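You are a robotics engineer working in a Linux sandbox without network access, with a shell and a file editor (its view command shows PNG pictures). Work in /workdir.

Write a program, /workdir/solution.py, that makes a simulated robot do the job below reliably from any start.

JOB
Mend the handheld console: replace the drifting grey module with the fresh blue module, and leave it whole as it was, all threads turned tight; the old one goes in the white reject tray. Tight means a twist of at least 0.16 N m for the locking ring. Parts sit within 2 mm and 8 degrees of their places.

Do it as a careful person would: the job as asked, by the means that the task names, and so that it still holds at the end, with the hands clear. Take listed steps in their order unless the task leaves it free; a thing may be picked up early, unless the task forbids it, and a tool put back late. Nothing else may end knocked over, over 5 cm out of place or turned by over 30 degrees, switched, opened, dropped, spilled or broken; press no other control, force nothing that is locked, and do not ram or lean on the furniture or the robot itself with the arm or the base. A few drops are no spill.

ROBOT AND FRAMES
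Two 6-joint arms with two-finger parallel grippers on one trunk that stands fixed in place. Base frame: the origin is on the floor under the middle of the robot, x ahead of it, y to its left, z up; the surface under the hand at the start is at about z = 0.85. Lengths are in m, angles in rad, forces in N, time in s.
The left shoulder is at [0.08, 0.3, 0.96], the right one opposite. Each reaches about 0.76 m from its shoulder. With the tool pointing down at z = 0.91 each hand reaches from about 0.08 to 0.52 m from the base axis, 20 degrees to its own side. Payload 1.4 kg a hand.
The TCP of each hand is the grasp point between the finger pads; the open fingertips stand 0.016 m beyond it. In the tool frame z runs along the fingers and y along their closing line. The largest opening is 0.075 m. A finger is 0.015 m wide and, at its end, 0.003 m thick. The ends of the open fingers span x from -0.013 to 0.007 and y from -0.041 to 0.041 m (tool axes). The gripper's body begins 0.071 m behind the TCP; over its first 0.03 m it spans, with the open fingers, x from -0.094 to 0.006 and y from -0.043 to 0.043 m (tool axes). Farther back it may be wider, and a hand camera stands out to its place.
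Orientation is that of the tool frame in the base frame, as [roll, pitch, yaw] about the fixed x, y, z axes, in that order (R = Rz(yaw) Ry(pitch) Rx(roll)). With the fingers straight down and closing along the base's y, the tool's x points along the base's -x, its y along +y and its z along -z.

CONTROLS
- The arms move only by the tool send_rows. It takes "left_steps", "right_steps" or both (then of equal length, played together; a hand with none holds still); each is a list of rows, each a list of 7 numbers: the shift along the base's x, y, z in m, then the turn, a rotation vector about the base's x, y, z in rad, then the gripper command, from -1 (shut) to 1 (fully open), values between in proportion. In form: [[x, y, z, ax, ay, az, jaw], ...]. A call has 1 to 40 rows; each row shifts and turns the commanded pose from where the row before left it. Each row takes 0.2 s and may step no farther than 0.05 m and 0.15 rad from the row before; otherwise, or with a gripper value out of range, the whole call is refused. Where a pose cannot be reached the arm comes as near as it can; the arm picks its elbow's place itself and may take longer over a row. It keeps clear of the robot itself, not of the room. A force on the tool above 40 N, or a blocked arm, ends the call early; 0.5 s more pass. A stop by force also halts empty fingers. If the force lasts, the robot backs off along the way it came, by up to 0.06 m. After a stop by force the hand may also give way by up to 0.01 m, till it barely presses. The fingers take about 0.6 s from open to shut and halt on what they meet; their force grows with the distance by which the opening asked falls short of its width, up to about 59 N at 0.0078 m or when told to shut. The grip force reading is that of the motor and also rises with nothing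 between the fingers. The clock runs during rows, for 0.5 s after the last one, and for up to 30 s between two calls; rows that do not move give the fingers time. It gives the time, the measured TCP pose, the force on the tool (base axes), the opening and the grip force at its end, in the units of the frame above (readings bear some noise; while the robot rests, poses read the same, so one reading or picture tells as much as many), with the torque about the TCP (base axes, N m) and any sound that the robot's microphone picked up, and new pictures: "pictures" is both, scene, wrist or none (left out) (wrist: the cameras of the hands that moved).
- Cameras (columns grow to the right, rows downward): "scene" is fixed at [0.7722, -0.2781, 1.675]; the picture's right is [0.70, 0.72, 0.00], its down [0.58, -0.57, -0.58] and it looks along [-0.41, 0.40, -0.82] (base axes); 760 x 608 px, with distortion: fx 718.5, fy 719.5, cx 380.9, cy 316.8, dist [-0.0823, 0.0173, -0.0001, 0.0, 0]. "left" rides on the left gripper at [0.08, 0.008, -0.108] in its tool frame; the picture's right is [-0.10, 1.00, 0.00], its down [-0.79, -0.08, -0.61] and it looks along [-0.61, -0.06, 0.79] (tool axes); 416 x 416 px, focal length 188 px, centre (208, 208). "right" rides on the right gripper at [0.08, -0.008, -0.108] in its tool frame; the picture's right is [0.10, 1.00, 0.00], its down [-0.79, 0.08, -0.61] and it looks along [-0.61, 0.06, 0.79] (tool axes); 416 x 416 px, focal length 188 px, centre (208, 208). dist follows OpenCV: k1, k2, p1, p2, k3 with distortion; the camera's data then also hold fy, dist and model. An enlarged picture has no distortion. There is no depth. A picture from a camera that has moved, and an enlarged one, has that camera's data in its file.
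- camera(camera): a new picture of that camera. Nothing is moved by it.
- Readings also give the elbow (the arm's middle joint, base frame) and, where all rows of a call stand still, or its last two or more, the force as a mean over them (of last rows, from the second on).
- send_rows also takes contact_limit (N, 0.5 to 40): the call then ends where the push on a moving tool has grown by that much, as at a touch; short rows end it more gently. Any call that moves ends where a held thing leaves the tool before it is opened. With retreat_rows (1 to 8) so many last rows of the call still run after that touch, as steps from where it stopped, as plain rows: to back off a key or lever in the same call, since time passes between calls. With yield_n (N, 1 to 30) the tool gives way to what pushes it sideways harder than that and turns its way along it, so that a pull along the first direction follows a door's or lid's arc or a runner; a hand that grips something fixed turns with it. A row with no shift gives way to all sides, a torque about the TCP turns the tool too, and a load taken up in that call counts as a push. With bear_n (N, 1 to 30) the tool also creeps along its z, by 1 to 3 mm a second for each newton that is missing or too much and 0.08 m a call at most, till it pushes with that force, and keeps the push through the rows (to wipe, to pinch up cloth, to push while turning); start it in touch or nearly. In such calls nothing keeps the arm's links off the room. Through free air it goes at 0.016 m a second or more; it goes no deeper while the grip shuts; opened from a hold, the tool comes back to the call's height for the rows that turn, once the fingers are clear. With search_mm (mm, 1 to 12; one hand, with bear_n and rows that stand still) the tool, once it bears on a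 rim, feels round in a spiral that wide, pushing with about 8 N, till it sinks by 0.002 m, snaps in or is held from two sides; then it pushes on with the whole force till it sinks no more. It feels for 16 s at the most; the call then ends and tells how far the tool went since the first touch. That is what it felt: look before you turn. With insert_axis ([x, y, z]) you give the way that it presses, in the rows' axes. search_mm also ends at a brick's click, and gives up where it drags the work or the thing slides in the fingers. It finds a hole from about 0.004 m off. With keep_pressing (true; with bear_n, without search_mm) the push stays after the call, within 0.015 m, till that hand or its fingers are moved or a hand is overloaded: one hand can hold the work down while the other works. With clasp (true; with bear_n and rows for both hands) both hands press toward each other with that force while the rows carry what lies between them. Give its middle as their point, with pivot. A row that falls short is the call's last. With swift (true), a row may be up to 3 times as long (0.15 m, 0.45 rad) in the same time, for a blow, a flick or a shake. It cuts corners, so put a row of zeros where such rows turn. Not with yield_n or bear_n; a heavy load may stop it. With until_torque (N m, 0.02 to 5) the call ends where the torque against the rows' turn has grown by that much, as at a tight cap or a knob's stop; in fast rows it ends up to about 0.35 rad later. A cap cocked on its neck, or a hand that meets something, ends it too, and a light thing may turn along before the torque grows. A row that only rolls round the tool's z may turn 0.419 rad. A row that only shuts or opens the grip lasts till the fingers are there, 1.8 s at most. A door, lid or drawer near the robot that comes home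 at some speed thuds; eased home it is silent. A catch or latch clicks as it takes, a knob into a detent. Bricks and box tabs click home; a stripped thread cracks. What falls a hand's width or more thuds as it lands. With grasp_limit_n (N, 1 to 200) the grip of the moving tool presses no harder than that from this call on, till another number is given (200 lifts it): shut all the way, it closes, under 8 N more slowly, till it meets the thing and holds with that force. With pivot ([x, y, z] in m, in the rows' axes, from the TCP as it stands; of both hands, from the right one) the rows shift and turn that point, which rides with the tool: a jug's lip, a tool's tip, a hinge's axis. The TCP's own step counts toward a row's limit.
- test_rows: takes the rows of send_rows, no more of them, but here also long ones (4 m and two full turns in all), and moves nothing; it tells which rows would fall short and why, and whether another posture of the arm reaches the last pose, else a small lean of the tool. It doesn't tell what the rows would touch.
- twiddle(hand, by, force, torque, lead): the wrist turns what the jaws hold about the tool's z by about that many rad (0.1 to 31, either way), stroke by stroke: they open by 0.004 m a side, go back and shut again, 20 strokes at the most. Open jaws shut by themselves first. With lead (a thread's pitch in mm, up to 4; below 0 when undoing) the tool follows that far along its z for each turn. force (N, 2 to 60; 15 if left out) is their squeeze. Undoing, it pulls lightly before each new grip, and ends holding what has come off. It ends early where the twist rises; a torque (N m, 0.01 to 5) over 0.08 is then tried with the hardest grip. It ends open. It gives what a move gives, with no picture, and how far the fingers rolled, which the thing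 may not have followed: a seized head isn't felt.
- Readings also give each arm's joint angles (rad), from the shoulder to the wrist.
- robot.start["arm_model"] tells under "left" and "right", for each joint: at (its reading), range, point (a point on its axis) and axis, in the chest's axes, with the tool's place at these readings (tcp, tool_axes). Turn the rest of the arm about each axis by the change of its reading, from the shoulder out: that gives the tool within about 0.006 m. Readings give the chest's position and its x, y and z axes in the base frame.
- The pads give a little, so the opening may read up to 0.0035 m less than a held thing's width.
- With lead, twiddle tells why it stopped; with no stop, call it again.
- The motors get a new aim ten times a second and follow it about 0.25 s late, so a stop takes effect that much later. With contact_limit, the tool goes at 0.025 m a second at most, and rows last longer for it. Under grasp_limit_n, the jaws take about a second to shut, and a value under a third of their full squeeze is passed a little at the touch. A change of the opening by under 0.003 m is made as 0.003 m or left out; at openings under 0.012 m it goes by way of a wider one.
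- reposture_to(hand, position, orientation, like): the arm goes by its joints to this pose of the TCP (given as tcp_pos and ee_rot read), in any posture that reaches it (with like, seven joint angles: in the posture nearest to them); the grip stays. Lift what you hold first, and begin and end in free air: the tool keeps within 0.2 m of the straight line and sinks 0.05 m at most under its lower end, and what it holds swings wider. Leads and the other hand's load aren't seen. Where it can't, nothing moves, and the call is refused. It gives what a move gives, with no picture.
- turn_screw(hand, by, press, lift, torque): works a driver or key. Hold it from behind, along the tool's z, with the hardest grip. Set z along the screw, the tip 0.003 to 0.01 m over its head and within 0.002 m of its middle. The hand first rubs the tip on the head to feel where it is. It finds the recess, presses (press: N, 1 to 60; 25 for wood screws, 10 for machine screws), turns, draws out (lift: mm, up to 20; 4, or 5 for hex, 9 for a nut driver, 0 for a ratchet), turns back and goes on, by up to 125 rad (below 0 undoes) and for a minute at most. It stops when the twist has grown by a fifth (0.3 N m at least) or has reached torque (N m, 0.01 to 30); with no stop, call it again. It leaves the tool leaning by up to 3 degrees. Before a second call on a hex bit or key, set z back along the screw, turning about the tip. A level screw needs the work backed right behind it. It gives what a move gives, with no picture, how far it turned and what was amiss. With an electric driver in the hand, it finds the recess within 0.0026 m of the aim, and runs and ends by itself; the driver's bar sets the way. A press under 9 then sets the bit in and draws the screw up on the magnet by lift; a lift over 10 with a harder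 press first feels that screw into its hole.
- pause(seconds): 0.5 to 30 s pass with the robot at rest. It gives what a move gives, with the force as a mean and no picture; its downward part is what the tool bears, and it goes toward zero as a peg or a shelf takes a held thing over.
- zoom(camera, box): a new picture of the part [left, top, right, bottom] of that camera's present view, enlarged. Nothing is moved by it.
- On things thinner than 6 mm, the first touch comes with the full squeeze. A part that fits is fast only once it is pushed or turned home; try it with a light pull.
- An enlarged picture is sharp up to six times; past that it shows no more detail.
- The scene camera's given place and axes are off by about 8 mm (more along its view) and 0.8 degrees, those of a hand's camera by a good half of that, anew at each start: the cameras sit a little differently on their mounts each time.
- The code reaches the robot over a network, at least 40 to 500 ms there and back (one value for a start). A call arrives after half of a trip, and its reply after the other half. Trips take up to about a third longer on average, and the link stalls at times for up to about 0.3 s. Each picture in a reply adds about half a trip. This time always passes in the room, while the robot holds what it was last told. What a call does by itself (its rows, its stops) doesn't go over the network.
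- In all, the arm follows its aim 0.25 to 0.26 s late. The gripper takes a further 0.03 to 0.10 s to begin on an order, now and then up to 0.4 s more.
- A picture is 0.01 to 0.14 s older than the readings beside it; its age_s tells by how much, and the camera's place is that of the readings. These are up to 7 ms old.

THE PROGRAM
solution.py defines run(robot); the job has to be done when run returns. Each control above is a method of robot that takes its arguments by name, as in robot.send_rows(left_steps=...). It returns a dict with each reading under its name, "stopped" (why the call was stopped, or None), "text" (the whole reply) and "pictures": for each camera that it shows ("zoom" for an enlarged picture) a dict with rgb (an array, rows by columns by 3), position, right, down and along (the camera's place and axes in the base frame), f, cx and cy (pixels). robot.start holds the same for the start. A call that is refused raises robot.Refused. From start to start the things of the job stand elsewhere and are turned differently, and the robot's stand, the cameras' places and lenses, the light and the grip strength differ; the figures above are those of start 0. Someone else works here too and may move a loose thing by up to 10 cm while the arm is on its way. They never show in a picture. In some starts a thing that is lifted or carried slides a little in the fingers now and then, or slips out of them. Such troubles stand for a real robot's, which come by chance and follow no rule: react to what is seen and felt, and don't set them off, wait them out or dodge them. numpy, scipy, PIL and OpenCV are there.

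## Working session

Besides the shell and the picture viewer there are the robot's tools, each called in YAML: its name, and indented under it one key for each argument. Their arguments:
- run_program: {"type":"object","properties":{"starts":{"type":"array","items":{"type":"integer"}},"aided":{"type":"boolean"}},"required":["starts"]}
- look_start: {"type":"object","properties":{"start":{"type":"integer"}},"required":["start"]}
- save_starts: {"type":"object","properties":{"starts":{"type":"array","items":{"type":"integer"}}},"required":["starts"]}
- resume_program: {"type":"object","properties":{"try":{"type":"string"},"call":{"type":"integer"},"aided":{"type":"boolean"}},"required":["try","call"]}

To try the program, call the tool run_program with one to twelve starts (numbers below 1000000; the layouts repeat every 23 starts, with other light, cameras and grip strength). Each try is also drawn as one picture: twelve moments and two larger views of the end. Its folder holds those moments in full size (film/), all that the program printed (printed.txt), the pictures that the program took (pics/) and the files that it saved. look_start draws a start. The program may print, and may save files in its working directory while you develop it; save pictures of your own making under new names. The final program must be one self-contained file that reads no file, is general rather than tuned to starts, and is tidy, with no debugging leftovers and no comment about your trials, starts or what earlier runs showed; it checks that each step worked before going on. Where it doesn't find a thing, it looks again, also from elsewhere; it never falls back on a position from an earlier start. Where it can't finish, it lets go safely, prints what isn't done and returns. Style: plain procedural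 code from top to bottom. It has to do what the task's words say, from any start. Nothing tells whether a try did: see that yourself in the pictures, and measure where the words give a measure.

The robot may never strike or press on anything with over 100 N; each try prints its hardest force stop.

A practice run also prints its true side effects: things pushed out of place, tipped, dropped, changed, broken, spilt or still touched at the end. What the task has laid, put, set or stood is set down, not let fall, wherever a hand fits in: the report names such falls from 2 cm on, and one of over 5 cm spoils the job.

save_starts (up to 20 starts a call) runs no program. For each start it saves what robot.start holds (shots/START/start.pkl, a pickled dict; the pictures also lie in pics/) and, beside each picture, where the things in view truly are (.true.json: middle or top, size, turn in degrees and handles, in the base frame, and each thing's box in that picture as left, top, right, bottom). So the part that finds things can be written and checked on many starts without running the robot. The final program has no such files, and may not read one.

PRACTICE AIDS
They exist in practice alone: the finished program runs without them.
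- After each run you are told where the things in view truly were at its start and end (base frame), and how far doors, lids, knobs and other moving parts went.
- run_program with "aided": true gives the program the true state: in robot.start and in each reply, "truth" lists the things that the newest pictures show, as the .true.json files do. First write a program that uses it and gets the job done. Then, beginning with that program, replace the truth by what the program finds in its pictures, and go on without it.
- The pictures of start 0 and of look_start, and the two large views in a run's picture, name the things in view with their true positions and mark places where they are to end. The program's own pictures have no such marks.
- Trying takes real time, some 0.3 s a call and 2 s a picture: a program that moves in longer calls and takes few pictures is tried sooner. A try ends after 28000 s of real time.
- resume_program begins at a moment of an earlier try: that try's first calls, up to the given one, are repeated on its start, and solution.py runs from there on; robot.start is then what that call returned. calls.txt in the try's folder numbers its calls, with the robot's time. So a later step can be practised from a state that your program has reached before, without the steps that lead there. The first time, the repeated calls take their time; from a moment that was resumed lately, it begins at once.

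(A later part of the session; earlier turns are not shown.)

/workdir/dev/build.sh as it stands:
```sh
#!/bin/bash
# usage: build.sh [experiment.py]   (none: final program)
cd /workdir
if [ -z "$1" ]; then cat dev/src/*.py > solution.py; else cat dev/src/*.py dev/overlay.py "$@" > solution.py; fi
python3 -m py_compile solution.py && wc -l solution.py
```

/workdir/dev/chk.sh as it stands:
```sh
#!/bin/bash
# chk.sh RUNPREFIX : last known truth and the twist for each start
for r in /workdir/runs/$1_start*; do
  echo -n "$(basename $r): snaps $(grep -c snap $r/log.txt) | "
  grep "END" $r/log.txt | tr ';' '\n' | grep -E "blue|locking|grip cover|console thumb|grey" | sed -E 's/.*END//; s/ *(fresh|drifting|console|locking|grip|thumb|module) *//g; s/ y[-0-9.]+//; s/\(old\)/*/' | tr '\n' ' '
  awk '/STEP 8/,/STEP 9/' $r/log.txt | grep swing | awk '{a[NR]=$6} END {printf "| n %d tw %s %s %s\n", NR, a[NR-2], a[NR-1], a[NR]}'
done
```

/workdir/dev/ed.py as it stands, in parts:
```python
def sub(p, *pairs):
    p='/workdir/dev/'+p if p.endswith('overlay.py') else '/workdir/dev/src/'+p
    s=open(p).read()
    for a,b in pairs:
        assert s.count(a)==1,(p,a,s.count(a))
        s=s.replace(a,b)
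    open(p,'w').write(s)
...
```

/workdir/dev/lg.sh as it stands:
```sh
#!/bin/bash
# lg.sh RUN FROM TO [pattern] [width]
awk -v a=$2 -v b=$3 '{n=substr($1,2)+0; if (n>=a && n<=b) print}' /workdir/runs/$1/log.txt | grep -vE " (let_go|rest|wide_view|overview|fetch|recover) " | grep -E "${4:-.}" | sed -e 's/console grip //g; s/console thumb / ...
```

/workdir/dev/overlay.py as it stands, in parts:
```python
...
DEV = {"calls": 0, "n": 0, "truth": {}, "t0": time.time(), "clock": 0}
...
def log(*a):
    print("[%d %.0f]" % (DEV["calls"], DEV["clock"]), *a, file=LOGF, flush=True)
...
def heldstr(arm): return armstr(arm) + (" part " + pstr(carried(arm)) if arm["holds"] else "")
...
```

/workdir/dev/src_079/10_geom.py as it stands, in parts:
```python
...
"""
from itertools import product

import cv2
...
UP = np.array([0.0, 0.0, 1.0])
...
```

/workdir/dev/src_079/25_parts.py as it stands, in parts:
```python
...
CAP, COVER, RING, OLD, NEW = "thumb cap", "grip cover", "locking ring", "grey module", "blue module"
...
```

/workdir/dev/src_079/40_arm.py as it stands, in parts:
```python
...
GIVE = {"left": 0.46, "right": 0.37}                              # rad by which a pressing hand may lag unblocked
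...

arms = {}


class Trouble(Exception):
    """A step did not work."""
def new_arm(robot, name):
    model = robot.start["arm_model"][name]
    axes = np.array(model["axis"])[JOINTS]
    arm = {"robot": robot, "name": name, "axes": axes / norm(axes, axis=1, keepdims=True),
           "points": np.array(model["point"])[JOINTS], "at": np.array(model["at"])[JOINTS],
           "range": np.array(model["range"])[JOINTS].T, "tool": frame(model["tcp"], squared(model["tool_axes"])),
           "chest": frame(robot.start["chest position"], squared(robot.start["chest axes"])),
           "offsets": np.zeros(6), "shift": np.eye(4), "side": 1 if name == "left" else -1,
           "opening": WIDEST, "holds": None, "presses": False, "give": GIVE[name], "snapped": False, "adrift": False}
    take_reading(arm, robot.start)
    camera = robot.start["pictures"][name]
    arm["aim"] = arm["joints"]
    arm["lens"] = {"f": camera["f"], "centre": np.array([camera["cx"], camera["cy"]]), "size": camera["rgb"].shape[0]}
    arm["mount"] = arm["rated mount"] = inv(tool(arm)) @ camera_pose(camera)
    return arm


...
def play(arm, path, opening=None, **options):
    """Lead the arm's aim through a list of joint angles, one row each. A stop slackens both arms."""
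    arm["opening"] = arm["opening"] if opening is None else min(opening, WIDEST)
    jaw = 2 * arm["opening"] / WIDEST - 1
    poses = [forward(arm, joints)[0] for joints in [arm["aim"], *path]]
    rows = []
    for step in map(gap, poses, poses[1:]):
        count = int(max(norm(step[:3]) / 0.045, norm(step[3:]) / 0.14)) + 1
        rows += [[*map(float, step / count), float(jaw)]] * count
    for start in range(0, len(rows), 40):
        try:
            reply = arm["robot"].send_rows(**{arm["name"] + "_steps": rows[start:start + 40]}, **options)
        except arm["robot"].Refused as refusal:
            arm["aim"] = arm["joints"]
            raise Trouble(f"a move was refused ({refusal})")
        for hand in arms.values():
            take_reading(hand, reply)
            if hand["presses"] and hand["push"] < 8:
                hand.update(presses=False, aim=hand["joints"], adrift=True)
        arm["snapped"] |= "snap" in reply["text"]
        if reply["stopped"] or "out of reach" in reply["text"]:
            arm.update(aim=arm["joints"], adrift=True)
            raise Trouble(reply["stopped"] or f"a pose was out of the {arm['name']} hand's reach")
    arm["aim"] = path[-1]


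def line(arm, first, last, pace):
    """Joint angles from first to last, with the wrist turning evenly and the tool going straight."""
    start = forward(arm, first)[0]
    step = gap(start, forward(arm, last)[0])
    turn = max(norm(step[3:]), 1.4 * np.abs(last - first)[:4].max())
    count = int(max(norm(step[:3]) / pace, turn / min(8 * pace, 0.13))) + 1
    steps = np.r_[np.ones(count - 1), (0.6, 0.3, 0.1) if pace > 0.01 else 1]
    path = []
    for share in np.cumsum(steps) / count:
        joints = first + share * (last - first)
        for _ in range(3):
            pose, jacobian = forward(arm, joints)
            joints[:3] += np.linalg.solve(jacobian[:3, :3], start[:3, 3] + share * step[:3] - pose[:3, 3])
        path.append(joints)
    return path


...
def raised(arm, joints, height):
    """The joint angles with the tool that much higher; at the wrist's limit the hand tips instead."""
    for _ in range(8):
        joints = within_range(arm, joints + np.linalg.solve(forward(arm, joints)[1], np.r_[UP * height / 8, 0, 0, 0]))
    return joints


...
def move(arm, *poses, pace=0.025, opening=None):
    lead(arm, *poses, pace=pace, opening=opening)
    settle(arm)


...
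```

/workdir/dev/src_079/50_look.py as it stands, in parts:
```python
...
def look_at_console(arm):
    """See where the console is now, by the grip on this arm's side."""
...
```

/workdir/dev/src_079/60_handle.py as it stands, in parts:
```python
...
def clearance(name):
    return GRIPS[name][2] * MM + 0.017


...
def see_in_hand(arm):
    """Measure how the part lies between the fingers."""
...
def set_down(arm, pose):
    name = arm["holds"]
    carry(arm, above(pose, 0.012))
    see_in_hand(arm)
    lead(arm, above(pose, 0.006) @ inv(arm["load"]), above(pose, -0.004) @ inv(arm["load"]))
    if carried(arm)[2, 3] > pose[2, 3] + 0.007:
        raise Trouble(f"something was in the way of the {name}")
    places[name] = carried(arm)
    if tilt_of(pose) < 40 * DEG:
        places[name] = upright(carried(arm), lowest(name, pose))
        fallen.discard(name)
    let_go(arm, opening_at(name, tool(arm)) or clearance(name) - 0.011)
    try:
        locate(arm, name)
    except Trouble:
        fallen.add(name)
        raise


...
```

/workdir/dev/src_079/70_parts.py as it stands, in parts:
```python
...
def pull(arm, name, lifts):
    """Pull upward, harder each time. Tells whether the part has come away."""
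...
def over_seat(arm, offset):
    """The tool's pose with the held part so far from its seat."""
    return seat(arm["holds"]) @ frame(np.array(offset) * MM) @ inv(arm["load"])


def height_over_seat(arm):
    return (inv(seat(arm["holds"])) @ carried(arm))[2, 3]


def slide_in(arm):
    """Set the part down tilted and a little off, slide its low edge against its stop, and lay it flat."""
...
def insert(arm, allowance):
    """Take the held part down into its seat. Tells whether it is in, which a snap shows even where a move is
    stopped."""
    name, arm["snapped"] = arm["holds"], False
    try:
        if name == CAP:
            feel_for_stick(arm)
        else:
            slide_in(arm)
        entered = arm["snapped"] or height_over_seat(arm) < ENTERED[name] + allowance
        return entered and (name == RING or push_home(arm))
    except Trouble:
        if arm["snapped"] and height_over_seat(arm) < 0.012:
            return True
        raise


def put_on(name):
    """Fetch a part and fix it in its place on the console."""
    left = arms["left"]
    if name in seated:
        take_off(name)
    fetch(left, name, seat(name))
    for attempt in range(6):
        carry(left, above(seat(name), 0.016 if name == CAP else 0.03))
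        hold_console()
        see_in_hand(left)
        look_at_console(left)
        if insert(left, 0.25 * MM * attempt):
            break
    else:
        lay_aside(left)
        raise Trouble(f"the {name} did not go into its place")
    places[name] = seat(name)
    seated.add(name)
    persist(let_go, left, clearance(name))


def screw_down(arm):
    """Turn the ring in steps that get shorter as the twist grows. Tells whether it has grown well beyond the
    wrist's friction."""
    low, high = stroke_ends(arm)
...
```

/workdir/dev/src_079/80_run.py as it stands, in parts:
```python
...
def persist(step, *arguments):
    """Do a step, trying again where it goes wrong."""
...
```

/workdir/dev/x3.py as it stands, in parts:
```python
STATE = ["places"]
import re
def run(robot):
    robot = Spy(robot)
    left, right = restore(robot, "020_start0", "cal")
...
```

```bash
cd /workdir; dev/lg.sh 067_start103 310 330 . 200; awk '$1>=316 && $1<=324' runs/067_start103/forces.txt; dev/lg.sh 067_start126 322 340 . 200; awk '$1>=326 && $1<=336' runs/067_start126/forces.txt; grep -n "def push_home" -A12 runs/067_start103/solution.py
```

```text
[311 556] move l pads [462.7 519.5 862.7] w 74.9 F 0.2 err (0.0 -1.0 -1.4 | 0.0 -0.1 -0.0)
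[312 558] take_hold l pads [462.3 518.7 862.3] w 53.1 F 0.5
[313 559] move l pads [461.5 518.7 876.1] w 53.1 F 1.0 err (-0.8 0.0 -1.2 | -0.1 0.1 -0.0)
[314 559] fit#50 gripcover q=0.99 (473.4 518.2 863.8 | 0.9 0.0 -0.5) d(-0.1 -0.3 1.7 | 1.0 -0.0 0.2)
[314 559] see_in_hand True l pads [461.5 518.7 876.1] w 53.1 F 1.0 part (473.4 518.2 863.8 | 0.9 0.0 -0.5) hold (-11.9 0.5 12.3 | -1.0 -14.0 0.1) | cover [470, 522, 874] y-90.0 t0
[315 565] carry l pads [458.2 205.9 908.3] w 53.1 F -0.8 part (470.1 205.6 896.0 | 0.3 0.1 0.7) err (0.6 0.4 -0.1 | 0.3 0.1 0.1)
[315 565] hold_console r pads [457.6 86.9 870.1] w 0.0 F 16.5
[316 565] fit#51 gripcover q=0.95 (470.1 205.7 896.1 | 0.6 0.1 0.8) d(-0.0 0.1 0.0 | 0.3 0.0 0.1)
[316 565] see_in_hand True l pads [458.2 205.9 908.3] w 53.1 F -0.8 part (470.1 205.7 896.1 | 0.6 0.1 0.8) hold (-11.9 0.5 12.2 | -1.3 -14.0 0.1) | cover [468, 213, 906] y-89.0 t0
[317 565] fit#52 shape9 q=1.00 (470.0 204.2 865.6 | 0.1 -0.2 0.3) d(0.4 -1.1 -0.5 | 0.1 -0.2 -0.3)
[317 565] look_at_console (470.0 204.2 865.6 | 0.0 0.0 0.3) cover [468, 213, 906] y-89.0 t0; cap [490, 417, 859] y-90.0 t0; console [469, 120, 873] y-89.0 t0
[318 567] move l pads [455. 207.3 891.4] w 53.1 F -0.7 err (-0.6 -0.1 0.4 | 0.3 0.1 0.0)
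[319 573] slide_in h -0.9 rel (-0.1 0.8 -0.9 | -0.0 0.3 0.1)
[320 576] >> None heard: snap
[321 578] >> None heard: pop
[321 578] push_home True h 0.2
[323 581] ==== STEP 10 put on the thumb cap | blue module [480, 210, 875] y-89.0 t0(old); cover [468, 213, 906] y-89.0 t0(old); cap [490, 417, 859] y-90.0 t0(old); console [469, 120, 873] y-89.0 t0(ol
[324 585] travel l pads [477.3 411.7 903.2] w 73.0 F -1.8 err (-1.9 -0.9 -2.2 | -0.2 0.6 0.1)
[325 585] rec#53 thumbcap q=1.00 (479.9 412.9 850.2 | 0.5 -0.2 0.6) d(0.6 0.3 0.2 | 0.5 -0.2 0.3)
[325 585] note_place thumb cap (479.9 412.9 850.2 | 0.5 -0.2 0.6) | cap [490, 417, 859] y-90.0 t0; used thumb cap [828, 40, 859] y-90.0 t0(old)
[325 585] locate thumb cap True (479.9 412.9 850.2 | 0.0 0.0 0.6) | cap [490, 417, 859] y-90.0 t0; used thumb cap [828, 40, 859] y-90.0 t0(old)
[327 589] move l pads [480.3 412.7 867. ] w 38.1 F -0.6 err (0.3 -0.2 1.3 | -0.0 -0.2 -0.0)
[328 592] take_hold l pads [480.7 412.9 867.3] w 10.6 F -0.8
[329 593] move l pads [481.3 412.9 883.3] w 10.6 F -1.1 err (0.6 0.0 1.0 | 0.0 -0.2 0.0)
[330 593] fit#54 shape2 q=1.00 (481.2 412.5 865.4 | 0.4 0.2 0.9) d(-0.3 -0.4 -2.4 | 0.4 0.8 0.4)
[330 593] see_in_hand True l pads [481.3 412.9 883.3] w 10.6 F -1.1 part (481.2 412.5 865.4 | 0.4 0.2 0.9) hold (0.0 0.5 17.9 | -0.5 -14.8 -0.3) | cap [490, 417, 875] y-90.0 t0; used thumb cap [828, 4
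318 567.0 l 5 l F[1.1, -0.4, -0.7] T[-0.01, 0.04, 0.02] w53.1 g56 r F[0.2, 0.1, 16.2] T[0.17, 0.03, 0.06] w0.0 g43
319 573.2 l 28 l F[1.0, -0.9, 0.4] T[0.01, -0.01, -0.01] w53.1 g56 r F[0.2, -0.3, 16.5] T[0.25, 0.09, 0.01] w0.0 g43
320 575.6 l 9 l F[-0.8, 0.7, 19.7] T[-0.24, -0.15, 0.07] w53.1 g56 r F[-1.7, -0.4, 16.7] T[0.15, 0.08, 0.04] w0.0 g43
321 578.5 l 11 l F[-4.8, 0.5, -2.2] T[-0.03, -0.06, 0.03] w53.1 g56 r F[0.6, -0.6, 15.9] T[0.19, 0.06, 0.05] w0.0 g43
322 579.7 l 2 l F[0.4, -0.8, -0.6] T[0.03, 0.0, 0.03] w73.0 g0 r F[0.4, -0.9, 16.1] T[0.19, 0.06, 0.03] w0.0 g43
323 581.2 l 5 l F[2.0, -0.4, -0.6] T[-0.02, 0.05, 0.0] w73.0 g0 r F[-0.7, 0.2, 16.0] T[0.19, 0.04, 0.01] w0.0 g43
324 585.4 l 18 l F[-2.8, -0.8, -1.8] T[-0.01, -0.04, 0.01] w73.0 g0 r F[0.9, -0.9, 15.3] T[0.18, 0.09, 0.02] w0.0 g43
[322 594] take_hold l pads [463. 524.7 861.1] w 52.9 F 0.1
[323 595] move l pads [463. 525.3 873.2] w 52.9 F 0.4 err (0.0 0.6 -2.9 | -0.2 0.2 0.1)
[324 595] fit#52 gripcover q=1.00 (474.8 524.8 862.1 | 0.6 0.3 -0.0) d(-0.1 -0.4 3.0 | 1.1 0.0 0.1)
[324 595] see_in_hand True l pads [463. 525.3 873.2] w 52.9 F 0.4 part (474.8 524.8 862.1 | 0.6 0.3 -0.0) hold (-11.9 0.6 11.0 | -1.2 -14.0 0.2) | cover [472, 528, 872] y-90.0 t0
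[325 601] carry l pads [458.3 209.6 906.6] w 52.9 F -1.0 part (470.1 209.0 895.5 | 0.1 0.3 -0.0) err (-1.3 0.4 -0.4 | 0.1 0.3 -0.0)
[325 601] hold_console r pads [458.1 89.6 869.9] w 0.0 F 17.2
[326 601] fit#53 gripcover q=0.95 (470.0 209.0 895.6 | 0.5 0.4 0.1) d(-0.1 0.1 0.0 | 0.3 0.0 0.1)
[326 601] see_in_hand True l pads [458.3 209.6 906.6] w 52.9 F -1.0 part (470.0 209.0 895.6 | 0.5 0.4 0.1) hold (-11.8 0.6 11.0 | -1.5 -14.1 0.2) | cover [468, 216, 906] y-89.0 t0
[327 601] fit#54 shape9 q=1.00 (470.0 207.0 865.3 | 0.0 -0.2 0.1) d(-1.4 -1.6 -0.5 | 0.0 -0.2 0.1)
[327 601] look_at_console (470.0 207.0 865.3 | 0.0 0.0 0.1) cover [468, 216, 906] y-89.0 t0; cap [491, 419, 859] y-90.0 t0; console [470, 123, 873] y-89.0 t0
[328 603] move l pads [454.6 210. 889.4] w 52.9 F -0.5 err (-1.2 -0.3 -0.1 | 0.4 -0.0 -0.1)
[329 609] slide_in h -0.7 rel (-0.7 0.5 -0.7 | 0.1 0.1 0.3)
[332 617] >> None heard: snap
[333 620] >> None heard: pop
[333 620] push_home True h 0.6
[335 622] ==== STEP 10 put on the thumb cap | blue module [481, 213, 875] y-89.0 t0(old); cover [468, 216, 906] y-89.0 t0(old); cap [491, 419, 859] y-90.0 t0(old); console [470, 123, 873] y-89.0 t0(ol
[336 627] travel l pads [481.2 413.7 905.9] w 73.1 F 0.3 err (0.1 -0.7 0.2 | -0.1 0.2 -0.1)
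[337 627] rec#55 thumbcap q=1.00 (481.4 414.9 850.8 | 0.4 -0.3 -0.7) d(0.3 0.4 0.7 | 0.4 -0.3 -0.8)
[337 627] note_place thumb cap (481.4 414.9 850.8 | 0.4 -0.3 -0.7) | cap [491, 419, 859] y-90.0 t0; used thumb cap [828, 40, 859] y-90.0 t0(old)
[337 627] locate thumb cap True (481.4 414.9 850.8 | 0.0 0.0 -0.7) | cap [491, 419, 859] y-90.0 t0; used thumb cap [828, 40, 859] y-90.0 t0(old)
[339 630] move l pads [482.5 415.1 868.7] w 38.2 F -0.6 err (1.1 0.2 2.3 | -0.0 -0.3 0.1)
[340 633] take_hold l pads [484. 414.9 871. ] w 10.4 F 1.4
328 603.1 l 5 l F[1.3, 0.1, -0.5] T[0.0, 0.03, 0.03] w52.9 g56 r F[-0.7, -0.1, 16.0] T[0.22, 0.07, 0.02] w0.0 g43
329 609.4 l 28 l F[1.1, 0.4, -0.6] T[0.0, -0.03, 0.02] w52.9 g56 r F[-0.3, 0.1, 17.5] T[0.17, 0.04, -0.03] w0.0 g43
330 611.8 l 9 l F[-0.8, 1.2, 22.1] T[-0.13, -0.17, -0.01] w52.9 g56 r F[0.8, 0.0, 16.2] T[0.16, 0.14, 0.07] w0.0 g43
331 614.2 l 9 l F[-0.5, 0.7, 25.3] T[-0.15, -0.12, -0.02] w53.3 g56 r F[0.5, -0.8, 15.7] T[0.25, 0.05, -0.02] w0.0 g43
332 616.7 l 9 l F[0.0, -0.1, 26.3] T[-0.11, 0.48, -0.07] w53.3 g56 r F[-0.3, 0.3, 15.9] T[0.23, 0.06, 0.0] w0.0 g43
333 619.6 l 11 l F[2.7, 0.4, 1.3] T[0.01, 0.05, 0.03] w52.9 g56 r F[-0.6, 0.0, 17.4] T[0.2, 0.05, 0.01] w0.0 g42
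334 620.8 l 2 l F[1.2, -0.2, 0.0] T[-0.01, 0.03, 0.02] w73.1 g0 r F[-0.3, -0.3, 15.8] T[0.18, 0.06, 0.01] w0.0 g42
335 622.5 l 5 l F[-4.0, 1.5, -1.1] T[-0.02, -0.07, 0.05] w73.1 g0 r F[-0.4, -0.6, 17.5] T[0.18, 0.11, 0.05] w0.0 g44
336 626.8 l 18 l F[-1.0, -0.7, 0.3] T[0.04, -0.01, 0.03] w73.1 g0 r F[-0.6, -0.5, 16.0] T[0.17, 0.1, 0.01] w0.0 g43
1518:def push_home(arm):
1519-    """Push straight down, harder each time. Tells whether the part snapped in, or else withstands a light pull."""
1520-    for force in PUSHES[arm["holds"]]:
1521-        work(arm, [(over_seat(arm, [0, 0, 0]), -force * UP, 8)])
1522-        if arm["snapped"] or arm["push"] > 31:
1523-            break
1524-    work(arm, [(over_seat(arm, [0, 0, 0]), 0 * UP, 10)])
1525-    return arm["snapped"] or not pull(arm, arm["holds"], [0.03])
1526-
1527-
1528-def put_on(name):
1529-    """Fetch a part and fix it in its place on the console."""
1530-    left = arms["left"]
```

```bash
cd /workdir; python3 - <<'E'
import sys; sys.path.insert(0,'dev')
from ed import *
sub('10_geom.py', ('from itertools import product\n', 'import re\nfrom itertools import product\n'))
sub('40_arm.py',
    ('arms = {}\n', 'arms = {}\nsounds = []   # a part snaps as it latches and pops as it comes loose\n'),
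    (', "give": GIVE[name], "snapped": False, "adrift": False}', ', "give": GIVE[name], "adrift": False}'),
    ('''        arm["snapped"] |= "snap" in reply["text"]\n''', '''        sounds.extend(re.findall("snap|pop", reply["text"]))\n'''),
    ('def line(arm, first, last, pace):', 'def last_heard(sound):\n    return sounds[-1:] == [sound]\n\n\ndef line(arm, first, last, pace):'))
sub('70_parts.py',
    ('''Tells whether the part snapped in, or else withstands a light pull."""''', '''Tells whether the part has latched, or else withstands a light pull."""'''),
    ('''if arm["snapped"] or arm["push"] > 31:''', '''if last_heard("snap") or arm["push"] > 31:'''),
    ('''    return arm["snapped"] or not pull(''', '''    return last_heard("snap") or not pull('''),
    ('''    name, arm["snapped"] = arm["holds"], False\n''', '''    name = arm["holds"]\n    sounds.clear()\n'''),
    ('''entered = arm["snapped"] or height''', '''entered = last_heard("snap") or height'''),
    ('''if arm["snapped"] and height_over_seat(arm) < 0.012:''', '''if last_heard("snap") and height_over_seat(arm) < 0.012:'''),
    ('''    persist(let_go, left, clearance(name))\n\n\ndef screw_down''', '''    persist(let_go, left, clearance(name))\n    if last_heard("pop"):\n        raise Trouble(f"the {name} came loose again")\n\n\ndef screw_down'''))
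E
grep -n "snapped" dev/src/*.py
cat > dev/pop.py <<'E'

# force a pop after the first snap: of the module in the release, of the cover in the release and again before letting go
_work, _let_go = work, let_go
def work(arm, stages):
    name = arm["holds"]
    if len(stages) == 1 and stages[0][2] == 10 and last_heard("snap") and name in (NEW, COVER) and name not in DEV:
        DEV[name] = True
        _work(arm, stages)
        for f in (6, 10, 14, 18, 22):
            if last_heard("snap"): _work(arm, [(stages[0][0], f * UP, 4)])
        log("forced", sounds)
        if name == NEW: return
    _work(arm, stages)
def let_go(arm, *a):
    if arm["holds"] == COVER and COVER in seated and DEV.get("step") == 9 and "late" not in DEV and last_heard("snap"):
        DEV["late"] = True
        pose = over_seat(arm, [0, 0, 0])
        for f in (6, 10, 14, 18, 22):
            if last_heard("snap"): _work(arm, [(pose, f * UP, 4)])
        _work(arm, [(pose, -UP, 8)])
        log("forced late", sounds)
    _let_go(arm, *a)
E
dev/build.sh dev/pop.py
```

```text
1871 solution.py
```

run_program:
  starts: [171,103]
  aided: true

```text
start 171: the program ran to its end; ended at 665 s after 366 calls; force stops 0; side effects: none; picture: runs/082_start171/film.png
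truly, at the start (base frame, m): fresh blue module middle [0.448, 0.319, 0.865], turned -92.0 degrees; console grip cover middle [0.47, 0.161, 0.874], turned -90.0 degrees; console thumb cap middle [0.482, 0.161, 0.887], turned -90.0 degrees; white reject tray top [0.46, -0.135, 0.854], turned -90.0 degrees; spares tray middle [0.465, 0.291, 0.853], turned -129.0 degrees; white reject tray middle [0.46, -0.135, 0.853], turned -90.0 degrees; handheld console middle [0.47, 0.07, 0.873], turned -90.0 degrees; sponge middle [0.65, 0.22, 0.866]; board brush middle [0.645, -0.15, 0.867], turned -10.0 degrees; repair ticket middle [0.637, 0.5, 0.85], turned -90.0 degrees; new joystick module middle [0.746, 0.172, 0.863], turned -90.0 degrees; new joystick module middle [0.746, 0.134, 0.863], turned -90.0 degrees; ink pad middle [0.75, 0.495, 0.858], turned -90.0 degrees; flux-stained main board middle [0.663, 0.0, 0.854], turned -90.0 degrees; parts tray middle [0.77, 0.17, 0.861], turned -90.0 degrees; new thumb cap middle [0.792, 0.172, 0.861], turned -90.0 degrees
truly, at the end (base frame, m): console grip cover middle [0.474, 0.162, 0.874], turned -92.0 degrees; console thumb cap middle [0.486, 0.162, 0.887], turned -81.0 degrees; drifting grey module middle [0.459, -0.135, 0.865], turned -90.0 degrees; white reject tray top [0.46, -0.135, 0.854], turned -90.0 degrees; spares tray middle [0.465, 0.291, 0.853], turned -129.0 degrees; white reject tray middle [0.46, -0.135, 0.853], turned -90.0 degrees; handheld console middle [0.472, 0.071, 0.873], turned -91.0 degrees; sponge middle [0.65, 0.22, 0.866]; rubber stamp middle [0.665, 0.385, 0.889], turned -90.0 degrees; board brush middle [0.645, -0.15, 0.867], turned -10.0 degrees; repair ticket middle [0.637, 0.5, 0.85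], turned -90.0 degrees; scrap tray middle [0.77, 0.3, 0.867], turned -90.0 degrees; ink pad middle [0.75, 0.495, 0.858], turned -90.0 degrees; new joystick module middle [0.746, 0.172, 0.863], turned -90.0 degrees
clock 665 calls 366 cpu 35 ['the grip cover was not where it should be@306']

start 103: the program ran to its end; ended at 639 s after 358 calls; force stops 0; side effects: none; picture: runs/082_start103/film.png
truly, at the start (base frame, m): fresh blue module middle [0.367, 0.061, 0.861], turned 83.0 degrees; console grip cover middle [0.47, 0.211, 0.874], turned -90.0 degrees; console thumb cap middle [0.482, 0.211, 0.887], turned -90.0 degrees; white reject tray top [0.46, -0.085, 0.854], turned -90.0 degrees; spares tray middle [0.46, 0.325, 0.853], turned -90.0 degrees; handheld console middle [0.47, 0.12, 0.873], turned -90.0 degrees; white reject tray middle [0.46, -0.085, 0.853], turned -90.0 degrees; sponge middle [0.65, 0.27, 0.866]; rubber stamp middle [0.665, 0.435, 0.889], turned -90.0 degrees; board brush middle [0.645, -0.1, 0.867], turned -10.0 degrees; repair ticket middle [0.637, 0.55, 0.85], turned -90.0 degrees; new joystick module middle [0.746, 0.26, 0.863], turned -90.0 degrees; new joystick module middle [0.746, 0.222, 0.863], turned -90.0 degrees; flux-stained main board middle [0.663, 0.05, 0.854], turned -90.0 degrees; new joystick module middle [0.746, 0.184, 0.863], turned -90.0 degrees; scrap tray middle [0.77, 0.35, 0.867], turned -90.0 degrees
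truly, at the end (base frame, m): fresh blue module middle [0.484, 0.215, 0.875], turned -90.0 degrees; console grip cover middle [0.472, 0.216, 0.874], turned -90.0 degrees; console thumb cap middle [0.484, 0.216, 0.887], turned -88.0 degrees; drifting grey module middle [0.457, -0.087, 0.865], turned -90.0 degrees; white reject tray top [0.46, -0.085, 0.854], turned -90.0 degrees; spares tray middle [0.46, 0.325, 0.853], turned -90.0 degrees; handheld console middle [0.472, 0.125, 0.873], turned -90.0 degrees; white reject tray middle [0.46, -0.085, 0.853], turned -90.0 degrees; sponge middle [0.65, 0.27, 0.866]; rubber stamp middle [0.665, 0.435, 0.889], turned -90.0 degrees; board brush middle [0.645, -0.1, 0.867], turned -10.0 degrees; repair ticket middle [0.637, 0.55, 0.85], turned -90.0 degrees; new joystick module middle [0.746, 0.26, 0.863], turned -90.0 degrees; new joystick module middle [0.746, 0.222, 0.863], turned -90.0 degrees; flux-stained main board middle [0.663, 0.05, 0.854], turned -90.0 degrees; new joystick module middle [0.746, 0.184, 0.863], turned -90.0 degrees
truly, parts that move: tweezers leg turns from 0 (shut) to 4 (open) degrees: -0 at the start, -0 to -0 on the way, -0 at the end
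clock 639 calls 358 cpu 35 []
```

```bash
cd /workdir; dev/chk.sh 082; for s in 171 103; do dev/lg.sh 082_start$s 140 999 "TROUBLE|>>|STEP|slide_in|push_home|forced|pull" 130; done
```

```text
082_start103: snaps 6 | blue[484, 215, 875] t0* cover [472, 216, 874] t0* cap [484, 216, 887] t0* ring [484, 216, 872] t0* grey[457, -87, 865] t0* | n 61 tw 0.20 0.34 0.38
082_start171: snaps 6 | blue[486, 161, 875] t0* cover [474, 162, 874] t0* cap [486, 162, 887] t0* ring [486, 162, 872] t0* grey[459, -135, 865] t0* | n 69 tw 0.28 0.36 0.39
[140 290] ==== STEP 5 put the grey module in the reject tray | blue module [448, 319, 865] y-92.0 t0; cover [471, 477, 860] y-90.0
[159 322] ==== STEP 6 put on the blue module | blue module [448, 319, 865] y-92.0 t0; cover [471, 477, 860] y-90.0 t0; cap [499, 3
[180 360] slide_in h 1.7 rel (-2.4 0.3 1.7 | -0.1 0.4 0.1)
[181 363] >> None heard: snap
[187 374] forced ['snap']
[187 374] push_home True h 12.5
[188 375] ==== STEP 7 put on the locking ring | blue module [484, 159, 902] y-90.0 t1(old); cover [471, 477, 860] y-90.0 t0(old); 
[200 400] slide_in h 1.5 rel (-0.6 0.5 1.5 | 0.0 -0.1 -0.2)
[202 403] ==== STEP 8 tighten the locking ring | blue module [486, 159, 875] y-91.0 t0(old); cover [471, 477, 860] y-90.0 t0(old);
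[303 544] ==== STEP 9 put on the grip cover | blue module [486, 159, 875] y-91.0 t0(old); cover [471, 477, 860] y-90.0 t0(old); ca
[306 550] !! TROUBLE in locate : the grip cover was not where it should be | blue module [487, 158, 875] y-92.0 t0; cover [436, 51
[324 585] slide_in h -1.2 rel (0.6 1.4 -1.2 | -0.0 -0.1 0.1)
[325 587] >> None heard: snap
[331 599] forced ['snap']
[332 601] push_home True h -2.3
[338 612] forced late ['snap']
[340 616] ==== STEP 10 put on the thumb cap | blue module [487, 158, 875] y-92.0 t0(old); cover [473, 163, 907] y-91.0 t0(old); ca
[354 641] >> None heard: snap
[355 644] push_home True h 0.8
[357 648] ==== STEP 11 see that the grey module is still in the reject tray | blue module [486, 161, 875] y-91.0 t0(old); cover [4
[141 280] ==== STEP 5 put the grey module in the reject tray | blue module [367, 61, 861] y83.0 t0; cover [470, 528, 860] y-90.0 t
[160 312] ==== STEP 6 put on the blue module | blue module [367, 61, 861] y83.0 t0; cover [470, 528, 860] y-90.0 t0; cap [491, 418
[195 379] slide_in h 1.4 rel (-2.3 -0.8 1.4 | -0.2 0.5 -0.1)
[196 382] >> None heard: snap
[202 392] forced ['snap']
[202 392] push_home True h 13.9
[203 394] ==== STEP 7 put on the locking ring | blue module [483, 210, 901] y-90.0 t1(old); cover [470, 528, 860] y-90.0 t0(old); 
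[215 417] slide_in h 1.4 rel (-0.5 0.4 1.4 | 0.1 -0.1 -0.2)
[217 420] ==== STEP 8 tighten the locking ring | blue module [485, 210, 875] y-90.0 t0(old); cover [470, 528, 860] y-90.0 t0(old);
[304 538] ==== STEP 9 put on the grip cover | blue module [485, 211, 875] y-90.0 t0(old); cover [470, 528, 860] y-90.0 t0(old); ca
[316 563] slide_in h -0.8 rel (-1.3 0.1 -0.8 | -0.1 0.2 0.2)
[317 565] >> None heard: snap
[323 576] forced ['snap']
[324 579] push_home True h -2.0
[330 589] forced late ['snap']
[332 592] ==== STEP 10 put on the thumb cap | blue module [485, 211, 875] y-90.0 t0(old); cover [472, 212, 906] y-91.0 t0(old); ca
[346 617] >> None heard: snap
[347 620] push_home True h 0.0
[349 622] ==== STEP 11 see that the grey module is still in the reject tray | blue module [484, 215, 875] y-90.0 t0(old); cover [4
```

```bash
cd /workdir; cat > dev/pop.py <<'E'

# force a pop after the first snap: of the module and the cover in the release, and of the cover again before letting go
_work, _let_go = work, let_go
def force_pop(arm):
    name = arm["holds"]; was = name in seated; start = arm["aim"]
    for lift in (0.03, 0.042, 0.054, 0.066, 0.08):
        if last_heard("snap"): play(arm, line(arm, arm["aim"], raised(arm, start, lift), 0.004))
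    log("forced", len(sounds), last_heard("pop"), heldstr(arm))
    move(arm, over_seat(arm, [0, 0, 30]), pace=0.008)
    see_in_hand(arm); look_at_console(arm); slide_in(arm)
def work(arm, stages):
    name = arm["holds"]
    _work(arm, stages)
    if len(stages) == 1 and stages[0][2] == 10 and last_heard("snap") and name in (NEW, COVER) and name not in DEV:
        DEV[name] = True
        force_pop(arm)
def let_go(arm, *a):
    if arm["holds"] == COVER and COVER in seated and DEV.get("step") == 9 and "late" not in DEV and last_heard("snap"):
        DEV["late"] = True
        force_pop(arm)
    _let_go(arm, *a)
E
dev/build.sh dev/pop.py
```

```text
1870 solution.py
```

run_program:
  starts: [171,103,126,153]
  aided: true

```text
start 171: the program ran to its end; ended at 1146 s after 576 calls; force stops 0; side effects: handheld was pushed out of place; picture: runs/083_start171/film.png
truly, at the start (base frame, m): fresh blue module middle [0.448, 0.319, 0.865], turned -92.0 degrees; console grip cover middle [0.47, 0.161, 0.874], turned -90.0 degrees; console thumb cap middle [0.482, 0.161, 0.887], turned -90.0 degrees; white reject tray top [0.46, -0.135, 0.854], turned -90.0 degrees; spares tray middle [0.465, 0.291, 0.853], turned -129.0 degrees; white reject tray middle [0.46, -0.135, 0.853], turned -90.0 degrees; handheld console middle [0.47, 0.07, 0.873], turned -90.0 degrees; sponge middle [0.65, 0.22, 0.866]; board brush middle [0.645, -0.15, 0.867], turned -10.0 degrees; repair ticket middle [0.637, 0.5, 0.85], turned -90.0 degrees; new joystick module middle [0.746, 0.172, 0.863], turned -90.0 degrees; new joystick module middle [0.746, 0.134, 0.863], turned -90.0 degrees; ink pad middle [0.75, 0.495, 0.858], turned -90.0 degrees; flux-stained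 main board middle [0.663, 0.0, 0.854], turned -90.0 degrees; parts tray middle [0.77, 0.17, 0.861], turned -90.0 degrees; new thumb cap middle [0.792, 0.172, 0.861], turned -90.0 degrees
truly, at the end (base frame, m): fresh blue module middle [0.361, 0.349, 0.875], turned -85.0 degrees; locking ring middle [0.361, 0.35, 0.872], turned -34.0 degrees; console grip cover middle [0.349, 0.349, 0.874], turned -85.0 degrees; console thumb cap middle [0.5, 0.38, 0.859], turned -95.0 degrees; drifting grey module middle [0.46, -0.134, 0.865], turned -90.0 degrees; white reject tray top [0.46, -0.135, 0.854], turned -90.0 degrees; handheld console middle [0.357, 0.258, 0.873], turned -85.0 degrees; spares tray middle [0.471, 0.293, 0.853], turned -130.0 degrees; white reject tray middle [0.46, -0.135, 0.853], turned -90.0 degrees; sponge middle [0.65, 0.22, 0.866]; rubber stamp middle [0.665, 0.385, 0.889], turned -90.0 degrees; board brush middle [0.645, -0.15, 0.867], turned -10.0 degrees; repair ticket middle [0.637, 0.5, 0.85], turned -90.0 degrees; scrap tray middle [0.77, 0.3, 0.867], turned -90.0 degrees; ink pad middle [0.75, 0.495, 0.858], turned -90.0 degrees; new joystick module middle [0.746, 0.172, 0.863], turned -90.0 degrees
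Stopped because the console was not where it had been. Not done: put on the thumb cap; see that the grey module is still in the reject tray
clock 1146 calls 576 cpu 65 ['the console was not where it had been@400', 'the console was not where it had been@422', 'the console was not where it had been@439', 'the console was not where it had been@455', 'the console was not where it had been@471', 'the console was not where it had been@487', 'the console was not where it had been@503', 'the console was not where it had been@519', 'the console was not where it had been@535', 'the console was not where it had been@551', 'the console was not where it had been@567']

start 103: the program ran to its end; ended at 1295 s after 728 calls; force stops 0; side effects: handheld was pushed out of place; handheld is still touched; handheld cover is still touched; handheld does not stay where it was left; picture: runs/083_start103/film.png
truly, at the start (base frame, m): fresh blue module middle [0.367, 0.061, 0.861], turned 83.0 degrees; console grip cover middle [0.47, 0.211, 0.874], turned -90.0 degrees; console thumb cap middle [0.482, 0.211, 0.887], turned -90.0 degrees; white reject tray top [0.46, -0.085, 0.854], turned -90.0 degrees; spares tray middle [0.46, 0.325, 0.853], turned -90.0 degrees; handheld console middle [0.47, 0.12, 0.873], turned -90.0 degrees; white reject tray middle [0.46, -0.085, 0.853], turned -90.0 degrees; sponge middle [0.65, 0.27, 0.866]; rubber stamp middle [0.665, 0.435, 0.889], turned -90.0 degrees; board brush middle [0.645, -0.1, 0.867], turned -10.0 degrees; repair ticket middle [0.637, 0.55, 0.85], turned -90.0 degrees; new joystick module middle [0.746, 0.26, 0.863], turned -90.0 degrees; new joystick module middle [0.746, 0.222, 0.863], turned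 -90.0 degrees; flux-stained main board middle [0.663, 0.05, 0.854], turned -90.0 degrees; new joystick module middle [0.746, 0.184, 0.863], turned -90.0 degrees; scrap tray middle [0.77, 0.35, 0.867], turned -90.0 degrees
truly, at the end (base frame, m): fresh blue module middle [0.495, 0.498, 0.881], turned -90.0 degrees; locking ring middle [0.495, 0.498, 0.878], turned -40.0 degrees; console grip cover middle [0.483, 0.499, 0.879], turned -90.0 degrees; console thumb cap middle [0.499, 0.409, 0.859], turned -92.0 degrees; drifting grey module middle [0.46, -0.087, 0.865], turned -90.0 degrees; white reject tray top [0.46, -0.085, 0.854], turned -90.0 degrees; handheld console middle [0.483, 0.408, 0.89], turned -90.0 degrees; repair ticket middle [0.637, 0.55, 0.85], turned -90.0 degrees; spares tray middle [0.46, 0.325, 0.853], turned -90.0 degrees; rubber stamp middle [0.665, 0.435, 0.889], turned -90.0 degrees; ink pad middle [0.75, 0.545, 0.858], turned -90.0 degrees; white reject tray middle [0.46, -0.085, 0.853], turned -90.0 degrees; sponge middle [0.65, 0.27, 0.866]; worn joystick module middle [0.773, 0.372, 0.863], turned -90.0 degrees; scrap tray middle [0.77, 0.35, 0.867], turned -90.0 degrees; new joystick module middle [0.746, 0.26, 0.863], turned -90.0 degrees
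truly, parts that move: tweezers leg turns from 0 (shut) to 4 (open) degrees: -0 at the start, -0 to -0 on the way, -0 at the end; bench scale tare button slides from 0 (shut) to 2 (open) mm: -0 at the start, -0 to -0 on the way, -0 at the end
Stopped because the console was not where it had been. Not done: put on the grip cover; put on the thumb cap; see that the grey module is still in the reject tray
The left hand is not clear, because something was in the way of the grip cover.
clock 1295 calls 728 cpu 78 ['the console was not where it had been@379', 'the console was not where it had been@411', 'the console was not where it had been@443', 'the console was not where it had been@475', 'the console was not where it had been@508', 'the console was not where it had been@540', 'the console was not where it had been@573', 'the console was not where it had been@605', 'the console was not where it had been@637', 'the console was not where it had been@668', 'something was in the way of the grip cover@672', 'something was in the way of the grip cover@679', 'something was in the way of the grip cover@685', 'something was in the way of the grip cover@691', 'something was in the way of the grip cover@697', 'something was in the way of the grip cover@703', 'something was in the way of the grip cover@709', 'something was in the way of the grip cover@715', 'something was in the way of the grip cover@721', 'something was in the way of the grip cover@727']

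start 126: the program ran to its end; ended at 2114 s after 658 calls; force stops 0; side effects: handheld was pushed out of place; picture: runs/083_start126/film.png
truly, at the start (base frame, m): fresh blue module middle [0.367, 0.061, 0.861], turned 83.0 degrees; console grip cover middle [0.47, 0.211, 0.874], turned -90.0 degrees; console thumb cap middle [0.482, 0.211, 0.887], turned -90.0 degrees; white reject tray top [0.46, -0.085, 0.854], turned -90.0 degrees; spares tray middle [0.46, 0.325, 0.853], turned -90.0 degrees; handheld console middle [0.47, 0.12, 0.873], turned -90.0 degrees; white reject tray middle [0.46, -0.085, 0.853], turned -90.0 degrees; sponge middle [0.65, 0.27, 0.866]; rubber stamp middle [0.665, 0.435, 0.889], turned -90.0 degrees; board brush middle [0.645, -0.1, 0.867], turned -10.0 degrees; repair ticket middle [0.637, 0.55, 0.85], turned -90.0 degrees; flux-stained main board middle [0.663, 0.05, 0.854], turned -90.0 degrees; parts tray middle [0.77, 0.22, 0.861], turned -90.0 degrees; tweezers middle [0.691, -0.568, 0.853], turned -90.0 degrees; board tray middle [0.705, 0.05, 0.856], turned -90.0 degrees; tweezers leg middle [0.696, -0.57, 0.853], turned to -0.0 degrees (shut 0.0, open 4.0)
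truly, at the end (base frame, m): fresh blue module middle [0.36, 0.335, 0.875], turned -85.0 degrees; locking ring middle [0.412, 0.427, 0.858], turned -35.0 degrees; console grip cover middle [0.472, 0.527, 0.86], turned -90.0 degrees; console thumb cap middle [0.446, 0.426, 0.858], turned 25.0 degrees; drifting grey module middle [0.459, -0.086, 0.865], turned -89.0 degrees; white reject tray top [0.46, -0.085, 0.854], turned -90.0 degrees; handheld console middle [0.356, 0.244, 0.873], turned -85.0 degrees; spares tray middle [0.46, 0.325, 0.853], turned -90.0 degrees; white reject tray middle [0.46, -0.085, 0.853], turned -90.0 degrees; sponge middle [0.65, 0.27, 0.866]; rubber stamp middle [0.665, 0.435, 0.889], turned -90.0 degrees; board brush middle [0.645, -0.1, 0.867], turned -10.0 degrees; repair ticket middle [0.637, 0.55, 0.85], turned -90.0 degrees; flux-stained main board middle [0.663, 0.05, 0.854], turned -90.0 degrees; tweezers middle [0.691, -0.568, 0.853], turned -90.0 degrees; scrap tray middle [0.77, 0.35, 0.867], turned -90.0 degrees
truly, parts that move: tweezers leg turns from 0 (shut) to 4 (open) degrees: -0 at the start, -0 to -0 on the way, -0 at the end
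Stopped because the console was not where it had been. Not done: put on the blue module; put on the locking ring; tighten the locking ring; put on the grip cover; put on the thumb cap; see that the grey module is still in the reject tray
clock 2114 calls 658 cpu 1122 ['stopped in row 10 (left hand): the held thing left the tool; the commanded pose is now the measured one@215', 'the console was not where it had been@295', 'stopped in row 1 (left hand): the held thing left the tool; the commanded pose is now the measured one@296', 'the console was not where it had been@375', 'stopped in row 1 (left hand): the held thing left the tool; the commanded pose is now the measured one@403', 'the blue module was not found@444', 'the blue module was not where it should be@491', 'the blue module was not found@530', 'the blue module was not where it should be@577', 'the console was not where it had been@654']

start 153: the program ran to its end; ended at 2346 s after 649 calls; force stops 0; side effects: handheld was pushed out of place; handheld spares was pushed out of place; picture: runs/083_start153/film.png
truly, at the start (base frame, m): fresh blue module middle [0.517, 0.078, 0.861], turned 69.0 degrees; console grip cover middle [0.42, 0.061, 0.874], turned -90.0 degrees; console thumb cap middle [0.432, 0.061, 0.887], turned -90.0 degrees; white reject tray top [0.41, -0.235, 0.854], turned -90.0 degrees; white reject tray middle [0.41, -0.235, 0.853], turned -90.0 degrees; spares tray middle [0.41, 0.175, 0.853], turned -90.0 degrees; board brush middle [0.595, -0.25, 0.867], turned -10.0 degrees; repair ticket middle [0.587, 0.4, 0.85], turned -90.0 degrees; rubber stamp middle [0.615, 0.285, 0.889], turned -90.0 degrees; handheld console middle [0.42, -0.03, 0.873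], turned -90.0 degrees; sponge middle [0.6, 0.12, 0.866]; flux-stained main board middle [0.613, -0.1, 0.854], turned -90.0 degrees; board tray middle [0.655, -0.1, 0.856], turned -90.0 degrees; scrap tray middle [0.72, 0.2, 0.867], turned -90.0 degrees; new joystick module middle [0.696, 0.11, 0.863], turned -90.0 degrees; unsoldered main board middle [0.701, -0.1, 0.854], turned -90.0 degrees
truly, at the end (base frame, m): fresh blue module middle [0.497, 0.198, 0.875], turned -96.0 degrees; locking ring middle [0.362, 0.277, 0.858], turned -32.0 degrees; console grip cover middle [0.425, 0.377, 0.86], turned -90.0 degrees; console thumb cap middle [0.441, 0.267, 0.859], turned -89.0 degrees; drifting grey module middle [0.413, -0.261, 0.865], turned -108.0 degrees; white reject tray top [0.412, -0.262, 0.854], turned -110.0 degrees; white reject tray middle [0.412, -0.262, 0.853], turned -110.0 degrees; spares tray middle [0.506, -0.179, 0.853], turned -75.0 degrees; board brush middle [0.595, -0.25, 0.867], turned -10.0 degrees; handheld console middle [0.476, 0.11, 0.873], turned -96.0 degrees; rubber stamp middle [0.615, 0.285, 0.889], turned -90.0 degrees; sponge middle [0.6, 0.12, 0.866]; flux-stained main board middle [0.613, -0.1, 0.854], turned -90.0 degrees; board tray middle [0.655, -0.1, 0.856], turned -90.0 degrees; scrap tray middle [0.72, 0.2, 0.867], turned -90.0 degrees; new joystick module middle [0.696, 0.11, 0.863], turned -90.0 degrees
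Stopped because the blue module was not where it should be. Not done: put on the blue module; put on the locking ring; tighten the locking ring; put on the grip cover; put on the thumb cap; see that the grey module is still in the reject tray
clock 2346 calls 649 cpu 1408 ['the console was not where it had been@230', 'stopped in row 10 (left hand): the held thing left the tool; the commanded pose is now the measured one@252', 'the console was not where it had been@332', 'stopped in row 8 (left hand): the held thing left the tool; the commanded pose is now the measured one@349', 'the blue module was not found@395', 'the blue module was not found@440', 'the blue module was not where it should be@493', 'the blue module was not where it should be@544', 'the blue module was not where it should be@595', 'the blue module was not where it should be@646']
```

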